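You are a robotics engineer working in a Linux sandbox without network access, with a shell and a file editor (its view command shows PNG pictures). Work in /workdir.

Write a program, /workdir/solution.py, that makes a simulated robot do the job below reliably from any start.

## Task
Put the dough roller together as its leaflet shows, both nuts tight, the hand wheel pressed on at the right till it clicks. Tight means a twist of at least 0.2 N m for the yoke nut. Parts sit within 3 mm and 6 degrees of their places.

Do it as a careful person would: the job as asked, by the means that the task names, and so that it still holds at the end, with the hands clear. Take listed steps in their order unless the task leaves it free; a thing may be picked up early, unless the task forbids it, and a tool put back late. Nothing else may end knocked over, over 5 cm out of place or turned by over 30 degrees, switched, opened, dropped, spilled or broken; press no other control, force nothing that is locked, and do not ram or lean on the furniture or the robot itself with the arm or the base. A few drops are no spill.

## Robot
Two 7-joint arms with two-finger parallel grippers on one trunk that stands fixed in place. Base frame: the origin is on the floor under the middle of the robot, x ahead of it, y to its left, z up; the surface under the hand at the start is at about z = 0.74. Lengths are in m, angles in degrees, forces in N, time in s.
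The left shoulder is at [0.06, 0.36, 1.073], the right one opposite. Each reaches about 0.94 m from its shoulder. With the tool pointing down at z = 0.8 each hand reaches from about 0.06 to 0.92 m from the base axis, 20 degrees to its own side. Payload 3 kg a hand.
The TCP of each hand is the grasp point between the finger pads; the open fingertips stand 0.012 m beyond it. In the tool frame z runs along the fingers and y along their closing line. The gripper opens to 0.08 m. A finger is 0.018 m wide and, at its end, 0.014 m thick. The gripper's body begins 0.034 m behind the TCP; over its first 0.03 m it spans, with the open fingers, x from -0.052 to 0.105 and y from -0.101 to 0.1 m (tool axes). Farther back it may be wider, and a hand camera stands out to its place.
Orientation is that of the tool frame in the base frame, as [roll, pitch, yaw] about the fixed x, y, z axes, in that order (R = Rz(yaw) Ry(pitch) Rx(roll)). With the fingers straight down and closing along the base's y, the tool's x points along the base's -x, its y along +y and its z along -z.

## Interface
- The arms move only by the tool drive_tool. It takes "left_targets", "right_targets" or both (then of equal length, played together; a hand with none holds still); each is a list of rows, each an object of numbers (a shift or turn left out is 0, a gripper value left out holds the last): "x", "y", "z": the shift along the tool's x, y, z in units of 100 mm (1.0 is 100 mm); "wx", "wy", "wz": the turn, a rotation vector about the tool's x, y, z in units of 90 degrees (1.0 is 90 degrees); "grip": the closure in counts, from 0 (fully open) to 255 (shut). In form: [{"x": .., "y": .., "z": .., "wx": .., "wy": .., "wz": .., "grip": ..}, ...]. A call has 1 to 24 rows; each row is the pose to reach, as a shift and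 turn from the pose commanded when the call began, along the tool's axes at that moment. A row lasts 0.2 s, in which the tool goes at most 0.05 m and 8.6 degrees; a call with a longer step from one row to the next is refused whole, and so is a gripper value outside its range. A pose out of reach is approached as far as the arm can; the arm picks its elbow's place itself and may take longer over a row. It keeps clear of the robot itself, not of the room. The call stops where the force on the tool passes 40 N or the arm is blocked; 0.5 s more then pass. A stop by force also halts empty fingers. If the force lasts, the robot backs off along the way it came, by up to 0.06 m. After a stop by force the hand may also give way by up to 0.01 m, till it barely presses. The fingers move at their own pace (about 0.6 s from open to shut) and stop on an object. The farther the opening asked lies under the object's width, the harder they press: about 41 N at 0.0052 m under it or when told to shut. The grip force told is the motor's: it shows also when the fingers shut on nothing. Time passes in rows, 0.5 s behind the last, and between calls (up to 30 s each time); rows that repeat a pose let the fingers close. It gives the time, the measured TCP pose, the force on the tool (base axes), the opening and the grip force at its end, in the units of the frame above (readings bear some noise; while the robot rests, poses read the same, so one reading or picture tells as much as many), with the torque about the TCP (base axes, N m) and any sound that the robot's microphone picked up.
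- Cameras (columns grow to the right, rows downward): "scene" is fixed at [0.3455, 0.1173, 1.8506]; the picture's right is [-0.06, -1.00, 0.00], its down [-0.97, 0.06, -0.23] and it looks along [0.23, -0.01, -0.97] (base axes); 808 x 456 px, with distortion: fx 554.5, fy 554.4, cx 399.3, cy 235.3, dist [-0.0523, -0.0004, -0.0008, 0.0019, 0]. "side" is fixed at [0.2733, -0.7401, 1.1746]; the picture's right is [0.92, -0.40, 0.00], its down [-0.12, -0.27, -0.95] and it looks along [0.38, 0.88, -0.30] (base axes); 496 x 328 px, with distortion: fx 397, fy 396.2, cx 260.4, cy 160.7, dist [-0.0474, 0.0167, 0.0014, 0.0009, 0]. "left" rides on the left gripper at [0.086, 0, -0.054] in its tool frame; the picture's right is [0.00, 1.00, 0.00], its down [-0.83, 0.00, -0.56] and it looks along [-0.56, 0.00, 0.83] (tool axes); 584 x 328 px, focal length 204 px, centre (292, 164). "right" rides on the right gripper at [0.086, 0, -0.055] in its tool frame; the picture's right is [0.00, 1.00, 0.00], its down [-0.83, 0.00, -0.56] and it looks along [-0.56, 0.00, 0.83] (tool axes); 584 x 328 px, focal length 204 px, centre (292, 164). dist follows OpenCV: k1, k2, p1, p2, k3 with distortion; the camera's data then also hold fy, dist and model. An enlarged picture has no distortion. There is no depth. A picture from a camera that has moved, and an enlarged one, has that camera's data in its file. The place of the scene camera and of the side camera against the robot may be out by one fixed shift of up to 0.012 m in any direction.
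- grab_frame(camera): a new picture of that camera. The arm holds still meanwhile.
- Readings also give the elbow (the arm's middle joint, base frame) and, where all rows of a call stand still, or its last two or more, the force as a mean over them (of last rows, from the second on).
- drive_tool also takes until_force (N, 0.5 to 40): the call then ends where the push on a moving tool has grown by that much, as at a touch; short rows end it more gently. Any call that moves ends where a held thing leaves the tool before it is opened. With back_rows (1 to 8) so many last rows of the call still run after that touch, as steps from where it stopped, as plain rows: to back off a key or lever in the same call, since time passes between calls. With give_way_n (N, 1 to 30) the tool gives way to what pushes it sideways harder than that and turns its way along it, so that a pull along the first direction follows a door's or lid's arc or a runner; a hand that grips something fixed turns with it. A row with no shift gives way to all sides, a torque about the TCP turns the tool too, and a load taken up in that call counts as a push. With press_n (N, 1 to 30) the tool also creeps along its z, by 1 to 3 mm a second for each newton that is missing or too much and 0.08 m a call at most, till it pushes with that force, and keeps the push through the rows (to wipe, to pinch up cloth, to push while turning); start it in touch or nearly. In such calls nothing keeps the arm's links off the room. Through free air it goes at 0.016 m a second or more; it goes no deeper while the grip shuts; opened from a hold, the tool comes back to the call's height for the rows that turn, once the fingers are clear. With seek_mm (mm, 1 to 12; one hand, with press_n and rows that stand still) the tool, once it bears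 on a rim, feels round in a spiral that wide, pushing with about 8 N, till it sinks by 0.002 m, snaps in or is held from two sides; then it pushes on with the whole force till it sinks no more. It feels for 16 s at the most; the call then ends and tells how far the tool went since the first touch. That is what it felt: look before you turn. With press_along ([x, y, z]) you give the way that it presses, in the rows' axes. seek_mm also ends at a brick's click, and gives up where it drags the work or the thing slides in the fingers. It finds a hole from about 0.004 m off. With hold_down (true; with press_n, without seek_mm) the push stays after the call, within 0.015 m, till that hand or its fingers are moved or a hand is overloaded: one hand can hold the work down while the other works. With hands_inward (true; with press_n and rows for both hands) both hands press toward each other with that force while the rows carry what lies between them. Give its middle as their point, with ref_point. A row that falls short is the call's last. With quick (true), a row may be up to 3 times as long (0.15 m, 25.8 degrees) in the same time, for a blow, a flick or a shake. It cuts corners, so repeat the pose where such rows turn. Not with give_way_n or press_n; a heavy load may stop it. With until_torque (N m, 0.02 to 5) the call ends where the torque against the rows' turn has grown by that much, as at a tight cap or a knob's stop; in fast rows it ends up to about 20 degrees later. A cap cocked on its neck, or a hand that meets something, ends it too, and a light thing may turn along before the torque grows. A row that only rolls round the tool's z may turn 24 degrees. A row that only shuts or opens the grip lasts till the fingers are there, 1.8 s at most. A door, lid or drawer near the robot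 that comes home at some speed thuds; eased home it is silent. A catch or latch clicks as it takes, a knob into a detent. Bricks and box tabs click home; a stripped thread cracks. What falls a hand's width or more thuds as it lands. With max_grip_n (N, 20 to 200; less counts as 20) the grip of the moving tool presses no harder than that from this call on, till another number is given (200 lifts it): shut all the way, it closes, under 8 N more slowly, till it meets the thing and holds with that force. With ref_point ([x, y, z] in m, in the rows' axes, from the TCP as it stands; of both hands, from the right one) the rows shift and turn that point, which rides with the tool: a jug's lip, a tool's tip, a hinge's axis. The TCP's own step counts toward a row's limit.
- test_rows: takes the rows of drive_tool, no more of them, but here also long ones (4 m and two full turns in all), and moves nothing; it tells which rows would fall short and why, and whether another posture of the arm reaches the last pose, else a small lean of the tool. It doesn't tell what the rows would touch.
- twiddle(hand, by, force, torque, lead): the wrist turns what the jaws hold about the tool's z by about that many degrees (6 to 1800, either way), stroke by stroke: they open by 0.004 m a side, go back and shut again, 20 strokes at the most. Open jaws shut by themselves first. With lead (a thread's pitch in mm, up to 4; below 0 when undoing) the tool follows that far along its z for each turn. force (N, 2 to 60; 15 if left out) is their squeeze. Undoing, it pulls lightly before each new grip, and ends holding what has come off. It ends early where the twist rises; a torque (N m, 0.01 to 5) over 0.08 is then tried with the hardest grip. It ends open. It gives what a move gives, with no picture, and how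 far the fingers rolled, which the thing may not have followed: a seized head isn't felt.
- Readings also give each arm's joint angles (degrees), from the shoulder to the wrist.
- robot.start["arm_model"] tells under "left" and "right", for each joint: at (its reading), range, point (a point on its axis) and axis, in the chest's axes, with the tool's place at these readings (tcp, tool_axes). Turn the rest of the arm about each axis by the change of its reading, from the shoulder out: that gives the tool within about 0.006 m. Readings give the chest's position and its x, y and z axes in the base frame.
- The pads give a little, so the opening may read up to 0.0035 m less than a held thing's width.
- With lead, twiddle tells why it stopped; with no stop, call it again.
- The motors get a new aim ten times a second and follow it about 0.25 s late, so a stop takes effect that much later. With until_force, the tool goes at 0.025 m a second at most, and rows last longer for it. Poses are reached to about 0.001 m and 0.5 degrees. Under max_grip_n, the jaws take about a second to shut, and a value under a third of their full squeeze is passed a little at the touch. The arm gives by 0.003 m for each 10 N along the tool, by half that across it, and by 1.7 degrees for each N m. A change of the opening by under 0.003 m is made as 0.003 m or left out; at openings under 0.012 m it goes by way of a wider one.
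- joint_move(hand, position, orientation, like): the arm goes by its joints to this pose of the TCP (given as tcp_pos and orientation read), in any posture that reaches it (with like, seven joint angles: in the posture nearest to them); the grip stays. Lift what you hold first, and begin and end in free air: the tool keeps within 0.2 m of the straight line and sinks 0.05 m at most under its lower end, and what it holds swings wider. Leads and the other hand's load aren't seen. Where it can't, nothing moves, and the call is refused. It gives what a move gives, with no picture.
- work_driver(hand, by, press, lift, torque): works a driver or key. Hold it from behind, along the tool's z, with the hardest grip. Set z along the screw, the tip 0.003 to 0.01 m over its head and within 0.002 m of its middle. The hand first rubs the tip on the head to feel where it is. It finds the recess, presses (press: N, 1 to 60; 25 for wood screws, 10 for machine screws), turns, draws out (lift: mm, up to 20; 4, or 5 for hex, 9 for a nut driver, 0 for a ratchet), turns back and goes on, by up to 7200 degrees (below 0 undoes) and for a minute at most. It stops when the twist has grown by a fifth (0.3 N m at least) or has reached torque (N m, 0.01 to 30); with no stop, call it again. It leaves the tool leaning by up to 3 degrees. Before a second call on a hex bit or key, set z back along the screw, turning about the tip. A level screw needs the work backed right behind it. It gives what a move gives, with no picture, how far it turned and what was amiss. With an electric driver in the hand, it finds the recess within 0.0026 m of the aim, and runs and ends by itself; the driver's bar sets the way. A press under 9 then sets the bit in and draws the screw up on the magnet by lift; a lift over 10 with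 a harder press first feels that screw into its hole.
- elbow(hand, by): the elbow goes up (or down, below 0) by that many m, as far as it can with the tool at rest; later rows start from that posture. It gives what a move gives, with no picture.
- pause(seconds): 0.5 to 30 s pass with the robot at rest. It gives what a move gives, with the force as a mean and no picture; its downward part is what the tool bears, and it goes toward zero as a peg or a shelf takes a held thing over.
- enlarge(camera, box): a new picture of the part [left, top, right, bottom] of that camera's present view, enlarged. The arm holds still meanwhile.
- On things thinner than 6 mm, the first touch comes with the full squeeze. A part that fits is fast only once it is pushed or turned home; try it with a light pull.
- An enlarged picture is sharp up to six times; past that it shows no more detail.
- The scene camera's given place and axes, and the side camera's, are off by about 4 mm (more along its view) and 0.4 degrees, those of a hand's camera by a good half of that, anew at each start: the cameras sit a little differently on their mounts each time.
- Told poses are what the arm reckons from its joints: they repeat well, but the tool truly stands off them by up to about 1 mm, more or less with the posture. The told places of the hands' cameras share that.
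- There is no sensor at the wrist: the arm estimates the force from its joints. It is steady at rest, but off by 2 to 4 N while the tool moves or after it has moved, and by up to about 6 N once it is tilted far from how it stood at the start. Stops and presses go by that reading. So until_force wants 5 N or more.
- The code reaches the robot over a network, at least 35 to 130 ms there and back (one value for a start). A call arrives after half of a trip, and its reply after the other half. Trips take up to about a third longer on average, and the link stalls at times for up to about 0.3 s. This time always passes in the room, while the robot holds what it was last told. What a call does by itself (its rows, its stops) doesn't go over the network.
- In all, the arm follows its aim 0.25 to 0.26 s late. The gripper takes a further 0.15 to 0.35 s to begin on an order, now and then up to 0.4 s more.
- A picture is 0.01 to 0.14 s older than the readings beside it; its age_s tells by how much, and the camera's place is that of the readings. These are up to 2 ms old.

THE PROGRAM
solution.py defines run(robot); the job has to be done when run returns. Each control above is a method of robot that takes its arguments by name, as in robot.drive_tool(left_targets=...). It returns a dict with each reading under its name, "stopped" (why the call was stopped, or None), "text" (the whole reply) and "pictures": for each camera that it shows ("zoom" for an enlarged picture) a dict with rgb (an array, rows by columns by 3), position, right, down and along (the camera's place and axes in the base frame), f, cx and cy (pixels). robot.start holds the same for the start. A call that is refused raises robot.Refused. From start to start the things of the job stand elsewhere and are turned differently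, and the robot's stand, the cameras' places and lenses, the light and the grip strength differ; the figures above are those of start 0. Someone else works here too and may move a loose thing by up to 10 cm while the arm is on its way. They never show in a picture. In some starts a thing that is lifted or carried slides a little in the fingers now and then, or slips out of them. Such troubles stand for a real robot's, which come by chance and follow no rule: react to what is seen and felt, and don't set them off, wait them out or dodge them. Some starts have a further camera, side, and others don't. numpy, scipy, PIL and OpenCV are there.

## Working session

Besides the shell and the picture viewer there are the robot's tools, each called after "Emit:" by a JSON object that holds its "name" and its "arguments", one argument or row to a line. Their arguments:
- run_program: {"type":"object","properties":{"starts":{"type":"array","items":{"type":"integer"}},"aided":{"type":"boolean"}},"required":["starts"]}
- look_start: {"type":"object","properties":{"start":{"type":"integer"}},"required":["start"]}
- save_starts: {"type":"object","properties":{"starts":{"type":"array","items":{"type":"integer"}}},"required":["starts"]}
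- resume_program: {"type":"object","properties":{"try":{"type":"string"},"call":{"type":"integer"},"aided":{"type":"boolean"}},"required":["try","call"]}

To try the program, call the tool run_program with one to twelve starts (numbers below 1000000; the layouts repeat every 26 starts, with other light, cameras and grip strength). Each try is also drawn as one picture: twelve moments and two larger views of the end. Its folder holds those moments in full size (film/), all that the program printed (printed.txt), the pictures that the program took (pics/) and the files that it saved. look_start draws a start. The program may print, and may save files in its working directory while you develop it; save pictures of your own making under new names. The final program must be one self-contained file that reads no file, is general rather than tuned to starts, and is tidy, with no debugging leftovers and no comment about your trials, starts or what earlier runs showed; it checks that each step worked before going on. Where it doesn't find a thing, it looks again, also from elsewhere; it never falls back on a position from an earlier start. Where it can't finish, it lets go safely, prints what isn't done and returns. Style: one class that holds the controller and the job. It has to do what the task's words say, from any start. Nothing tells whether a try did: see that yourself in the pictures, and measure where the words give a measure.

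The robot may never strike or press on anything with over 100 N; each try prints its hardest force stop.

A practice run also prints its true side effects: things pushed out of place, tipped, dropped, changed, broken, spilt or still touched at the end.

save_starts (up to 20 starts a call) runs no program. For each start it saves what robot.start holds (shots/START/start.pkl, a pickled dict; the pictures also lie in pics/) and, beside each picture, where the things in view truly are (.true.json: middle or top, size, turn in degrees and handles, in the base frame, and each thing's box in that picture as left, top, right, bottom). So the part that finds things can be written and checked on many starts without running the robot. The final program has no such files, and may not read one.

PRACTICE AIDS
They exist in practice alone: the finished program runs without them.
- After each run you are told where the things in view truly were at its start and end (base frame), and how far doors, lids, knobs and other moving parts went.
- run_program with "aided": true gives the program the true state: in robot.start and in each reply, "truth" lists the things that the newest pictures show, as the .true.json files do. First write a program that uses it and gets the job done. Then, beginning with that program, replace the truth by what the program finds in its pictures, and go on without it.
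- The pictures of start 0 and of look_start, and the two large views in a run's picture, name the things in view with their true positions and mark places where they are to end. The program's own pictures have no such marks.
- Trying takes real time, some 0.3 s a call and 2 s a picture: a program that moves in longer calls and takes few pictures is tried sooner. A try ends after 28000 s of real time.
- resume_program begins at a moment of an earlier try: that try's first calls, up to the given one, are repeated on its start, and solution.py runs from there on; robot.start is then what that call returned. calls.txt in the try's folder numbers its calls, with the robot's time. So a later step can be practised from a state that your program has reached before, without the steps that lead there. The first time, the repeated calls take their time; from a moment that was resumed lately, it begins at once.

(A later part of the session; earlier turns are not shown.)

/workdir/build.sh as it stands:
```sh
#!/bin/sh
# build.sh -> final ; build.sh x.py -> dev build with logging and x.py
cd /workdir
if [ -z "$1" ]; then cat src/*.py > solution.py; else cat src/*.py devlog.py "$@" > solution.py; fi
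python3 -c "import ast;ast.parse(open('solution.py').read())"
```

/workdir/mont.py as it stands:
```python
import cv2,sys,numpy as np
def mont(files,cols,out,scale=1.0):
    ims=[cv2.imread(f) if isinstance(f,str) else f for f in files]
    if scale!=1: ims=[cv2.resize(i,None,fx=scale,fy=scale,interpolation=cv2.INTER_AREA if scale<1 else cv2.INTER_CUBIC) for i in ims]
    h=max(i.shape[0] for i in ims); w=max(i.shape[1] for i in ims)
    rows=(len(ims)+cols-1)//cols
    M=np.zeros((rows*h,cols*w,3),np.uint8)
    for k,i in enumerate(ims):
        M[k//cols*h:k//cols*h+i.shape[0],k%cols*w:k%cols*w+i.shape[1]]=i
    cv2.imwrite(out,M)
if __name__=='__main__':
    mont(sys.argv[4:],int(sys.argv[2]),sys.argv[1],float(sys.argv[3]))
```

```bash
cd /workdir; cat src/f4_work.py; cat devlog.py
```

```text
    # -- handling

    def locate(self, camera, item):
        """Measure a part that is thought to lie in front of a camera; False if it is not there."""
        what, others = item.kind, self.sight_blocks(item)
        picture = self.picture(camera, item.where[:3, 3], what.shape.radius + 25)
        flat = rest_of(what, item.where)[2, :3] @ item.where[2, :3] > 0.998
        slack = (3, 0.7, 4, 4) if what is WHEEL else FLAT if flat else LOOSE
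        turned = [pose(item.where[:3, 3], (turn(Z, angle) @ item.where)[:3, :3]) for angle in (0, -8, 8)]
        matches = scan(picture, what.shape, turned, 12, max(0.9, what.shape.radius / 60))
        seen = best_twin([picture], refit([picture], what, [item.where, *distinct(matches, 3, 2.5)], slack, others), slack, others)
        seen = clearly_better(seen, recognise(picture, what, item.where, self.level_at, others))
        if convincing(picture, seen):
            item.where = seen.where
        return item.where is seen.where

    def forget(self, item):
        self.parts = [other for other in self.parts if other is not item]

    def review(self):
        """Look at everything again after something did not go as planned."""
        self.find_frame()
        for item in self.loose():
            if not self.locate(self.scene, item):
                self.forget(item)
        self.find_parts()
        self.mirages = []

    def take(self, move):
        """Grasp a part from above and lift it; False if the fingers did not find it as they should."""
        arm, item = move.arm, move.item
        tool = item.where @ move.grasp
        self.drive(arm, [backed_off(tool, HOVER - 20)])
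        if self.feel(arm, tool, 5) < 3:
            self.grip(arm, 0)
            if -2.5 - move.grasps.play < self.width(arm) - move.width < 1.5:
                arm.holds, arm.grasp, arm.width = item, inv(item.where) @ self.tool(arm), self.width(arm)
                arm.grasp[:3, 3] += arm.grasp[:3, 1] * (arm.grasp[:3, 1] @ (move.grasp - arm.grasp)[:3, 3])
                if not move.grasps.lifts or self.feel(arm, shift(z=30) @ self.tool(arm), 5, 16) < 10:
                    return self.holding(arm)
                self.feel(arm, tool)
                arm.holds = None
            self.grip(arm, move.opening)
        self.drive(arm, [backed_off(self.tool(arm), HOVER)], 20)
        return False

    def holding(self, arm):
        """Whether the part is still between the fingers; one that slipped out is forgotten."""
        if arm.holds and self.width(arm) < 0.4 * arm.width:
            self.forget(arm.holds)
            arm.holds = None
        return bool(arm.holds)

    def let_go(self, arm, opened=False):
        if not opened:
            self.grip(arm, self.width(arm) + RELEASE + 1)
        arm.holds = None
        self.drive(arm, [backed_off(self.tool(arm), HOVER)], 20)

    def set_down(self, move):
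        """Lay the held part on the board, or drag it there."""
        arm, item = move.arm, move.item
        tool = move.goal @ arm.grasp
        if not move.grasps.lifts:
            self.feel(arm, tool, 4, 20)
        elif not self.travel(arm, shift(z=45) @ tool) or self.feel(arm, shift(z=-2) @ tool, 3, 7) > 12:
            return False
        if not self.holding(arm):
            return False
        item.where = settled(item.kind, self.tool(arm) @ inv(arm.grasp), self.board[2, 3])
        self.let_go(arm)
        return self.locate(arm, item)

    def sight(self, arm):
        """Measure the held part, which may have slid, and the frame in the same pictures."""
        what, tool, others = arm.holds.kind, self.tool(arm), self.bodies()
        held = tool @ inv(arm.grasp)
        close, wide = self.picture(arm, held[:3, 3] - Z * 8, what.shape.radius + 18), self.picture(arm)
        slid = [tool @ shift(x, 0, z) @ turn(Y, angle) @ inv(arm.grasp)
                for x, z, angle in product((0, -5, 5), (0, 5, 10, -5), (0, -9, 9))]
        seen = clearly_better(refit([close], what, [held], (0.7, 0.7, 1.5, 1.5), others),
                              refit([close], what, slid, (2, 2, 4, 4), others))
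        frame = self.follow_frame([close, wide], [*others[1:], (what.shape, seen.where)])
        if seen.share > 0.2:
            arm.grasp = inv(seen.where) @ tool
        return seen.share > 0.2 and frame

    def follow_frame(self, pictures, others):
        """Fit the frame, which may have been nudged, in a hand camera's pictures; False if it is gone."""
        seen = clearly_better(*(refit(pictures, FRAME, [self.frame], (slack, 0.7, 0.1, slack / 2), others, reaches)
                                for slack, reaches in ((1.5, (3, 1.5, 0.8)), (5, (10, 5, 3, 1.5, 0.8)))))
        if seen.share > 0.2:
            self.frame = seen.where
        return seen.share > 0.2 or seen.evidence > -15

    def on_way(self, move, distance, offset=(0, 0, 0)):
        """The part's pose this far short of its seat."""
        return self.frame @ pose(move.item.kind.way * distance + offset) @ move.seat

    def insert(self, move):
        """Line the held part up with its guides and slide it in as far as it goes lightly."""
        arm, what = move.arm, move.item.kind
        clear = max(0, STUD_Z + 8 - height_range(what.shape, move.seat)[0])
        if not (self.travel(arm, shift(z=clear) @ self.on_way(move, 28 * (what is WHEEL)) @ arm.grasp)
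                and self.holding(arm) and self.sight(arm)):
            return False
        depth = move.lift or -1.0
        for offset in OFFSETS @ (Y, np.cross(what.way, Y)):
            if self.feel(arm, self.on_way(move, what.entry + 6) @ arm.grasp, 5) > 3 or not (self.holding(arm) and self.sight(arm)):
                break
            self.drive(arm, [self.on_way(move, what.entry + 3, offset) @ arm.grasp])
            left = self.feel(arm, self.on_way(move, max(depth, what.entry - 7), offset) @ arm.grasp, 2)
            if left < 3 and depth < what.entry - 7:
                left = self.feel(arm, self.on_way(move, depth, offset) @ arm.grasp, 3)
            short = (inv(self.frame @ move.seat) @ self.tool(arm) @ inv(arm.grasp))[:3, 3]
            if norm(short) < max(depth + 3, what.stop) and self.holding(arm):
                return True
            self.drive(arm, [pose(self.frame[:3, :3] @ what.way * (what.entry + 6 - norm(short))) @ self.tool(arm)], 10)
        return False

    def screw(self, arm):
        """Spin a nut down and tighten it; the fingers end open."""
        for _ in range(9):
            reply = self.call("twiddle", hand=arm.name, by=1800, lead=1.0, force=25, torque=0.4)
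            arm.aim = self.tool(arm)
            if reply["stopped"]:
                return "twist" in reply["stopped"] or "too hard" in reply["stopped"]
        return False

    def press(self, arm, most):
        """Push along the stub, a little harder each time, till the wheel clicks or so many N are reached."""
        way, rest = -self.frame[:3, 0], self.force(arm)
        for _ in range(24):
            if "snap" in self.sounds or (rest - self.force(arm)) @ way > most:
                break
            self.drive(arm, [pose(way * 1.3) @ arm.aim], settle=False)
        return "snap" in self.sounds

    def push_hub(self, item):
        """Press a wheel that hangs on the stub straight home with the shut fingertips."""
        ground, points = self.ground(), hand_points(0)
        out = max(0, apply(inv(self.frame @ WHEEL.seats[0]), item.where[:3, 3])[0])
        tools = self.frame @ WHEEL.seats[0] @ shift(out + RIM_X) @ hub_pushes()
        costs = [crowding(ground, apply(tool, points[points[:, 2] < -8]))[0] for tool in tools]
        costs = np.array([strain(arm, tools, ground) + costs for arm in self.arms])
        for side, index in np.transpose(np.unravel_index(costs.argsort(None)[:6], costs.shape)):
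            arm, start = self.arms[side], pose(self.frame[:3, 0] * 7) @ tools[index]
            if np.isfinite(costs[side, index]) and self.travel(arm, backed_off(start, HOVER), 0):
                if self.feel(arm, start, 5) < 3:
                    self.drive(arm, [pose(self.frame[:3, 0]) @ tools[index]], 3)
                    self.press(arm, 34)
                self.drive(arm, [start, backed_off(start, HOVER)], 15)
                break
        return "snap" in self.sounds

    def screw_again(self, move):
        arm, tool = move.arm, move.item.where @ move.grasp
        tight = self.travel(arm, backed_off(tool, HOVER), move.opening) and self.feel(arm, tool, 5) < 3 and self.screw(arm)
        self.drive(arm, [backed_off(self.tool(arm), HOVER)], 20)
        return tight

    def check_seat(self, move):
        """How far from its seat a part that was let go is, in the frame's axes; None if it does not show."""
        item, what = move.item, move.item.kind
        for arm in chain([move.arm], islice(self.viewpoints(self.on_way(move, 0)[:3, 3], 220), 3)):
            picture = self.picture(arm, self.on_way(move, what.entry / 3)[:3, 3], what.shape.radius + 40)
            self.follow_frame([picture], [*self.bodies(item)[1:], (what.shape, self.on_way(move, 0))])
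            guesses = [self.on_way(move, distance) for distance in np.arange(0, what.entry + 8, 3)]
            seen = refit([picture], what, guesses, (1, 1, 1.5, 1.5), self.bodies(item))
            if what is WHEEL:
                seen = best_twin([picture], seen, (1, 1, 1.5, 1.5), self.bodies(item))
            item.where = seen.where
            miss = apply(inv(self.frame), seen.where[:3, 3]) - move.seat[:3, 3]
            if seen.share > 0.2 and norm(miss) < SEATED or seen.share > 0.3 and what.stop:
                return miss
        return miss if seen.share > 0.3 else None

    def fasten(self, move):
        """Finish with a part that is in its guides, let go of it, and check that it sits."""
        arm, item, what = move.arm, move.item, move.item.kind
        fast = self.screw(arm) if what is NUT else self.press(arm, 20) if what is WHEEL else True
        self.let_go(arm, what is NUT)
        for _ in range(4):
            miss = self.check_seat(move)
            if miss is None:
                self.forget(item)
            elif fast and norm(miss) < SEATED + (what is WHEEL):
                item.seat = move.seat
            elif what.stop and norm(np.cross(miss, what.way)) < 3.5:
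                fast = self.push_hub(item) if what is WHEEL else self.screw_again(move)
                continue
            return item.seat is not None
        raise RuntimeError(f"the {what.name} does not go fast")

    def deliver(self, move):
        """Bring the held part to its goal; where that fails, look round and try another."""
        arm = move.arm
        for attempt in range(5):
            if move.seat is None and self.set_down(move):
                return True
            if move.seat is not None and self.insert(move):
                return self.fasten(move)
            if not self.holding(arm):
                return False
            self.review()
            move = self.plan_held(move, attempt)
        raise RuntimeError(f"the {arm.holds.kind.name} could not be put anywhere")

    def carry_out(self, move):
        """Look at a part from close by and make the move, unless it needs planning anew."""
        arm, item = move.arm, move.item
        planned = item.where @ move.grasp
        if not self.travel(arm, backed_off(planned, HOVER), move.opening):
            self.setbacks.append((arm, planned))
            return False
        if not self.locate(arm, item):
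            self.forget(item)
            self.mirages.append((item.kind, item.where[:3, 3]))
            self.setbacks.append((arm, planned))
            return False
        tool = item.where @ move.grasp
        way = hand_way(tool, move.width, move.opening - move.width)
        if np.greater(gap(planned, tool), (10, 12)).any() or headroom(self.ground(item), way)[0] < 0:
            return True
        if not self.take(move):
            self.setbacks.append((arm, tool))
            return False
        return self.deliver(move)

    # -- the leaflet's steps

    def to_do(self, what):
        return len(what.seats) - sum(item.kind is what and item.seat is not None for item in self.parts)

    def mount(self, what):
        """Put all parts of one kind on the frame."""
        dead_ends, self.sounds = 0, ""
        for _ in range(12 * len(what.seats)):
            move = self.plan([item for item in self.loose() if item.kind is what])
            dead_ends = 0 if move else dead_ends + 1
            if dead_ends > 3:
                break
            if not (move and self.carry_out(move)):
                self.review()
            if not self.to_do(what):
                return
        raise RuntimeError(f"a {what.name} could not be fitted")

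    def withdraw(self):
        """Lay down what is still held and take the hands away."""
        for arm in self.arms:
            if self.holding(arm):
                self.drive(arm, route(arm, self.tool(arm), arm.holds.where @ arm.grasp, self.ground(), self.carried(arm))[:-1])
                self.feel(arm, shift(z=-2) @ arm.holds.where @ arm.grasp)
                self.let_go(arm)
        self.make_way(None)

    def run(self):
        try:
            for arm in self.arms:
                self.calibrate(arm)
            self.find_board()
            self.find_leaflet()
            self.find_frame()
            self.align_scene()
            self.find_parts()
            for what in STEPS:
                self.mount(what)
        except (RuntimeError, self.robot.Refused) as trouble:
            print(f"Stopped: {trouble}. Not fitted:", ", ".join(f"{self.to_do(what)} x {what.name}" for what in filter(self.to_do, STEPS)))
        else:
            print("The dough roller is put together.")
        self.withdraw()


def run(robot):
    DoughRollerJob(robot).run()
import pickle, time, traceback, warnings
warnings.filterwarnings('ignore',message='Gimbal')
np.set_printoptions(precision=2,suppress=True,linewidth=220)
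_LOG=open('log.txt','w'); _N=[0]; _J=[None]; _D=[0]; _C=[0]
def log(*a): print(*a,file=_LOG); _LOG.flush()
def brief(T): return '(%.1f %.1f %.1f | %s)'%(*T[:3,3],' '.join('%.1f'%a for a in Rotation.from_matrix(T[:3,:3]).as_euler('xyz',degrees=True)))
def draw(pic,items,others=()):
    im=pic.rgb[...,::-1].copy()
    for k,(body,where) in enumerate(items):
        _,px,_,_=edge_pixels(pic,body,where,[*others,*pic.fingers])
        for u,v in px:
            if 0<=u<im.shape[1]-1 and 0<=v<im.shape[0]-1: im[int(round(v)),int(round(u))]=[(0,255,0),(255,255,0),(255,0,255)][k%3]
    return im
_refit=refit; QUIET=[0]; _STACK=['']
_SH={id(k.shape):k.name for k in [FRAME,*STEPS]}; _SH[id(CHOCKS)]='chocks'
def refit(pictures,what,guesses,slack,others=(),*a,**k):
    r=_refit(pictures,what,guesses,slack,others,*a,**k)
    if not QUIET[0] and _STACK[-1] not in('search','recognise'):
        _N[0]+=1; w=r.where
        log(' '*_D[0]+'  fit%03d p%d %s %.2f/%.0f %s d'%(_N[0],getattr(pictures[0],'n',0),what.name,r.share,r.evidence,brief(w)),step_of(inv(guesses[0])@w),'n%d'%len(guesses))
        pickle.dump(dict(pics=[getattr(p,'n',0) for p in pictures],what=what.name,guesses=guesses,slack=slack,others=[(_SH.get(id(b)),T) for b,T in others],where=w),open('fit%03d.pkl'%_N[0],'wb'))
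    return r
_recognise=recognise
def recognise(picture,what,rough,level_at,others):
    _STACK.append('recognise'); r=_recognise(picture,what,rough,level_at,others); _STACK.pop()
    if not QUIET[0]:
        _N[0]+=1; log(' '*_D[0]+'  rec%03d p%d %s %.2f/%.0f %s'%(_N[0],getattr(picture,'n',0),what.name,r.share,r.evidence,brief(r.where)))
        pickle.dump(dict(pics=[getattr(picture,'n',0)],what=what.name,guesses=[rough],slack=FLAT,others=[(_SH.get(id(b)),T) for b,T in others],where=r.where),open('fit%03d.pkl'%_N[0],'wb'))
    return r
_picture=DoughRollerJob.picture
def _p(self,camera,*a,**k):
    p=_picture(self,camera,*a,**k); p.n=_C[0]
    if not QUIET[0]: pickle.dump(dict(png=cv2.imencode('.jpg',p.rgb,[cv2.IMWRITE_JPEG_QUALITY,95])[1],view=p.view,f=p.f,centre=p.centre,hand=None if camera is self.scene else (self.width(camera),self.tool(camera))),open('p%04d.pkl'%p.n,'wb'))
    return p
DoughRollerJob.picture=_p
def _short(x):
    if isinstance(x,np.ndarray): return brief(x) if x.shape==(4,4) else str(x)
    if isinstance(x,Record):
        if hasattr(x,'goal'): return '<move %s %s cost %.1f lift %.1f w %.0f/%.0f grasp %s to %s>'%(x.item.kind.name,x.arm.name,x.cost,x.lift,x.width,getattr(x,'opening',0),brief(x.grasp),brief(x.goal) if x.seat is None else 'S'+brief(x.seat))
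        if hasattr(x,'kind'): return '<%s %s>'%(x.kind.name,brief(x.where))
        return getattr(x,'name','rec')
    if isinstance(x,(list,tuple)): return '['+', '.join(map(_short,x[:3]))+(' ..%d'%len(x) if len(x)>3 else '')+']'
    return '%.2f'%x if isinstance(x,float) else str(x)
EVENTS=[]
def _trace(name,entry=True,args=True):
    f=getattr(DoughRollerJob,name)
    def g(self,*a,**k):
        _J[0]=self
        if name=='plan' and not QUIET[0]: dump(self,'state%04d.pkl'%_C[0])
        if entry: log(' '*_D[0]+'> %s #%d t%.0f'%(name,_C[0],self.reading['time']),*(map(_short,a) if args else ()))
        _D[0]+=1; t=time.process_time(); _STACK.append(name)
        try: r=f(self,*a,**k)
        finally: _D[0]-=1; _STACK.pop()
        if r is False or name=='review' or (name=='plan' and r is None): EVENTS.append('%s#%d'%(name,_C[0]))
        if (entry and r is not True and r is not None) or r is False or name=='plan': log(' '*_D[0]+'< %s'%name,'FAILED' if r is False else _short(r),'cpu %.1f'%(time.process_time()-t),*([] if entry else map(_short,a)))
        return r
    setattr(DoughRollerJob,name,g)
_call=DoughRollerJob.call
def _logged(self,control,**k):
    _C[0]+=1; r=_call(self,control,**k)
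    extra=[l for l in r['text'].split('\n') if l and not l.startswith(('stops so far','hardest press','left_','right_','chest','time','left joints','right joints','every row','stopped'))] if control not in('enlarge','grab_frame') else []
    h=k.get('hand') or ('left' if 'left_targets' in k else 'right')
    if extra or r.get('stopped'): log(' '*_D[0]+'  !',_C[0],control,h,(r.get('stopped') or '')[:110],' / '.join(extra)[:200])
    if control in('drive_tool','twiddle','pause') and (len(k)>1 or control!='drive_tool' or 'grip' in k[h+'_targets'][0] or _STACK[-1]=='press'):
        log(' '*_D[0]+'  .',_C[0],k.get('until_force',''),brief(tool_of(r,h)),'F',r[h+'_wrist_force'],'T',r[h+'_torque'],'w %.1f'%(r[h+'_width']*1000))
    return r
DoughRollerJob.call=_logged
for _n in 'calibrate find_board find_leaflet find_frame align_scene find_parts plan plan_held locate review withdraw'.split(): _trace(_n)
for _n in 'take insert sight screw press push_hub check_seat set_down search'.split(): _trace(_n,True,False)
for _n in 'travel'.split(): _trace(_n,False)
_feel=DoughRollerJob.feel
def _f(self,arm,goal,*a,**k):
    r=_feel(self,arm,goal,*a,**k); log(' '*_D[0]+'  feel left %.1f'%r,self.frame[:3,:3].T@(goal-self.tool(arm))[:3,3],wrist_check(self,arm)); return r
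START=[None]
def wrist_check(job,arm):
    st=START[0]; m=st['arm_model'][arm.name]; T=SAME; c=np.array(st['chest position'])*1000
    for k,(p,a,q0,q1) in enumerate(zip(m['point'],m['axis'],m['at'],job.reading[arm.name+'_joint angles'])):
        p=np.array(p)*1000+c
        if k==5: W,A=apply(T,p),T[:3,:3]@a
        T=T@pose(p)@turn(a,q1-q0)@pose(-p)
    P=posture(arm,job.tool(arm)); d=unit(P.balls[3]-P.balls[0]); A=A*np.sign(A@d)
    return 'wrist err %s %s bend %.0f str %.0f'%((W-15*A-P.balls[0]).round(),(W+90*A-P.balls[3]).round(),P.bend,P.stretch)+' Q %s %s'%(arm.name,job.reading[arm.name+'_joint angles'])
DoughRollerJob.feel=_f
def dump(job,name):
    pickle.dump(dict(board=job.board,frame=job.frame,leaflet=job.leaflet,scene=job.scene.trim,field=job.field,parts=[(p.kind.name,p.where,p.seat) for p in job.parts],arms=[(a.trim,a.grasp,None if a.holds is None else [p is a.holds for p in job.parts].index(True)) for a in job.arms],call=_C[0]),open(name,'wb'))
def load(job,path):
    d=pickle.load(open(path,'rb')); K={k.name:k for k in STEPS}
    job.board,job.frame,job.leaflet=d['board'],d['frame'],d['leaflet']; job.parts=[Record(kind=K[n],where=w,seat=s) for n,w,s in d['parts']]
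    for a,(t,g,h) in zip(job.arms,d['arms']): a.trim,a.grasp,a.holds=t,g,None if h is None else job.parts[h]
    _C[0]=d['call']; job.scene.trim=d.get('scene',SAME); job.field=d.get('field',job.field)
def resume(robot,folder,call):
    START[0]=pickle.load(open(folder+'/start.pkl','rb')); job=DoughRollerJob(Record(start=START[0])); job.robot=robot; load(job,folder+'/state%04d.pkl'%call)
    job.call('pause',seconds=0.5)
    for a in job.arms: a.aim=job.tool(a)
    return job
def run(robot):
    pickle.dump({k:v for k,v in robot.start.items() if k!='truth'},open('start.pkl','wb'))
    START[0]=robot.start; job=DoughRollerJob(robot); t=time.time()
    try: job.run()
    except Exception: log(traceback.format_exc()); print(traceback.format_exc()[-600:])
    print('calls',_C[0],'sim %.0f real %.0f cpu %.0f'%(job.reading['time'],time.time()-t,time.process_time()),' '.join(EVENTS[:25]))
```

```bash
cd /workdir; ./build.sh empty.py; cat empty.py; wc -l solution.py; cat lg.py sf.py off.py
```

```text
1879 solution.py
import sys,glob,re
# lg.py RUN : condensed log
f=glob.glob('/workdir/runs/%s*/log.txt'%sys.argv[1])[0]; L=open(f).read().split('\n')
out=[];ctx=[]
for i,l in enumerate(L):
    s=l.strip(); d=len(l)-len(l.lstrip())
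    if s.startswith('< plan'): out.append('\n'+re.sub(r'grasp \(.*?\) ','',s[7:])[:75]+' #'+last)
    elif s.startswith('> plan'): last=re.search(r'#(\d+)',s).group(1)
    elif 'FAILED' in s or s.startswith('> review'): out.append('**'+s[2:22]+'**')
    elif s.startswith('!') and 'changed by as much' not in s and not re.search(r'(left|right)  (stops so|hardest)',s): out.append('!'+s[2:120])
    elif s.startswith('feel left'): out.append('f'+s.split()[2])
    elif s.startswith('>'):
        n=s.split()[1]
        if n in('locate','sight','check_seat') and 'scene' not in s:
            F=[]
            for m in L[i+1:]:
                if not m.strip().startswith(('fit','rec')): break
                F.append(re.search(r' (\S+/\S+) ',m).group(1)); lastm=m
            if n=='locate': out.append('L'+F[1])
            elif n=='sight': out.append('S'+F[0]+('|'+F[1] if abs(float(F[1].split('/')[1])-float(F[0].split('/')[1]))>5 else '')+',F'+F[2].split('/')[0])
            elif F: out.append('C'+F[-1]+lastm[lastm.index(' d [')+2:][:19]+']')
print(' '.join(out))
from off import *
# sf.py RUN n n ... : montage of fits (pN = bare picture)
ims=[]
for a in sys.argv[2:]:
    if a[0]=='p': ims.append(pic(sys.argv[1],int(a[1:])).rgb[...,::-1].copy()); continue
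    r=fitrec(sys.argv[1],int(a)); ims.append(draw(r.pics[0],[(r.what.shape,r.where)],r.others))
mont(ims,min(len(ims),3 if len(ims)>4 else 2),'v/m.png',1)
import glob,pickle,time,json,sys,os
for _f in sorted(glob.glob('/workdir/src/[a-e]*_*.py')): exec(compile(open(_f).read(),_f,'exec'))
exec(compile(''.join(open(f).read() for f in sorted(glob.glob('/workdir/src/f*.py'))),'job','exec'))
os.makedirs('/workdir/tmp',exist_ok=True); _cwd=os.getcwd(); os.chdir('/workdir/tmp')
exec(open('/workdir/devlog.py').read()); os.chdir(_cwd); QUIET[0]=1
sys.path.insert(0,'/workdir')
from mont import mont
KN={'roller frame':FRAME,'bronze bearing':BEARING,'drive roller':DRIVE,'blue spacer':SPACER,'pressure roller':PRESSURE,'roller yoke':YOKE,'yoke nut':NUT,'dough chute':CHUTE,'hand wheel':WHEEL}
K={k.name:k for k in [FRAME,*STEPS,LEAFLET]}
def job_for(s,state=None):
    job=DoughRollerJob(Record(start=pickle.load(open(f'/workdir/shots/{s}/start.pkl','rb'))))
    job.in_reach=lambda *a:True
    if state: load(job,state)
    return job
def folder(run): return glob.glob('/workdir/runs/%s'%run if 'start' in run else '/workdir/runs/%s_*'%run)[0]
def job_at(run,call):
    job=DoughRollerJob(Record(start=pickle.load(open(folder(run)+'/start.pkl','rb')))); job.in_reach=lambda *a:True; job.make_way=lambda a:None
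    load(job,folder(run)+'/state%04d.pkl'%call); return job
def pic(run,n):
    p=pickle.load(open(folder(run)+'/p%04d.pkl'%n,'rb')); rgb=cv2.imdecode(p['png'],1); h=p['hand']
    return Record(rgb=rgb,view=p['view'],f=p['f'],centre=p['centre'],fingers=[] if h is None else [(finger_shape(h[0]),h[1]),(HOUSING,h[1])],slopes=slopes(rgb),n=n)
def fitrec(run,n):
    d=pickle.load(open(folder(run)+'/fit%03d.pkl'%n,'rb'))
    return Record(pics=[pic(run,k) for k in d['pics']],what=K[d['what']],guesses=d['guesses'],slack=d['slack'],others=[(CHOCKS if n=='chocks' else K[n].shape,T) for n,T in d['others'] if n],where=d['where'])
short=_short
```

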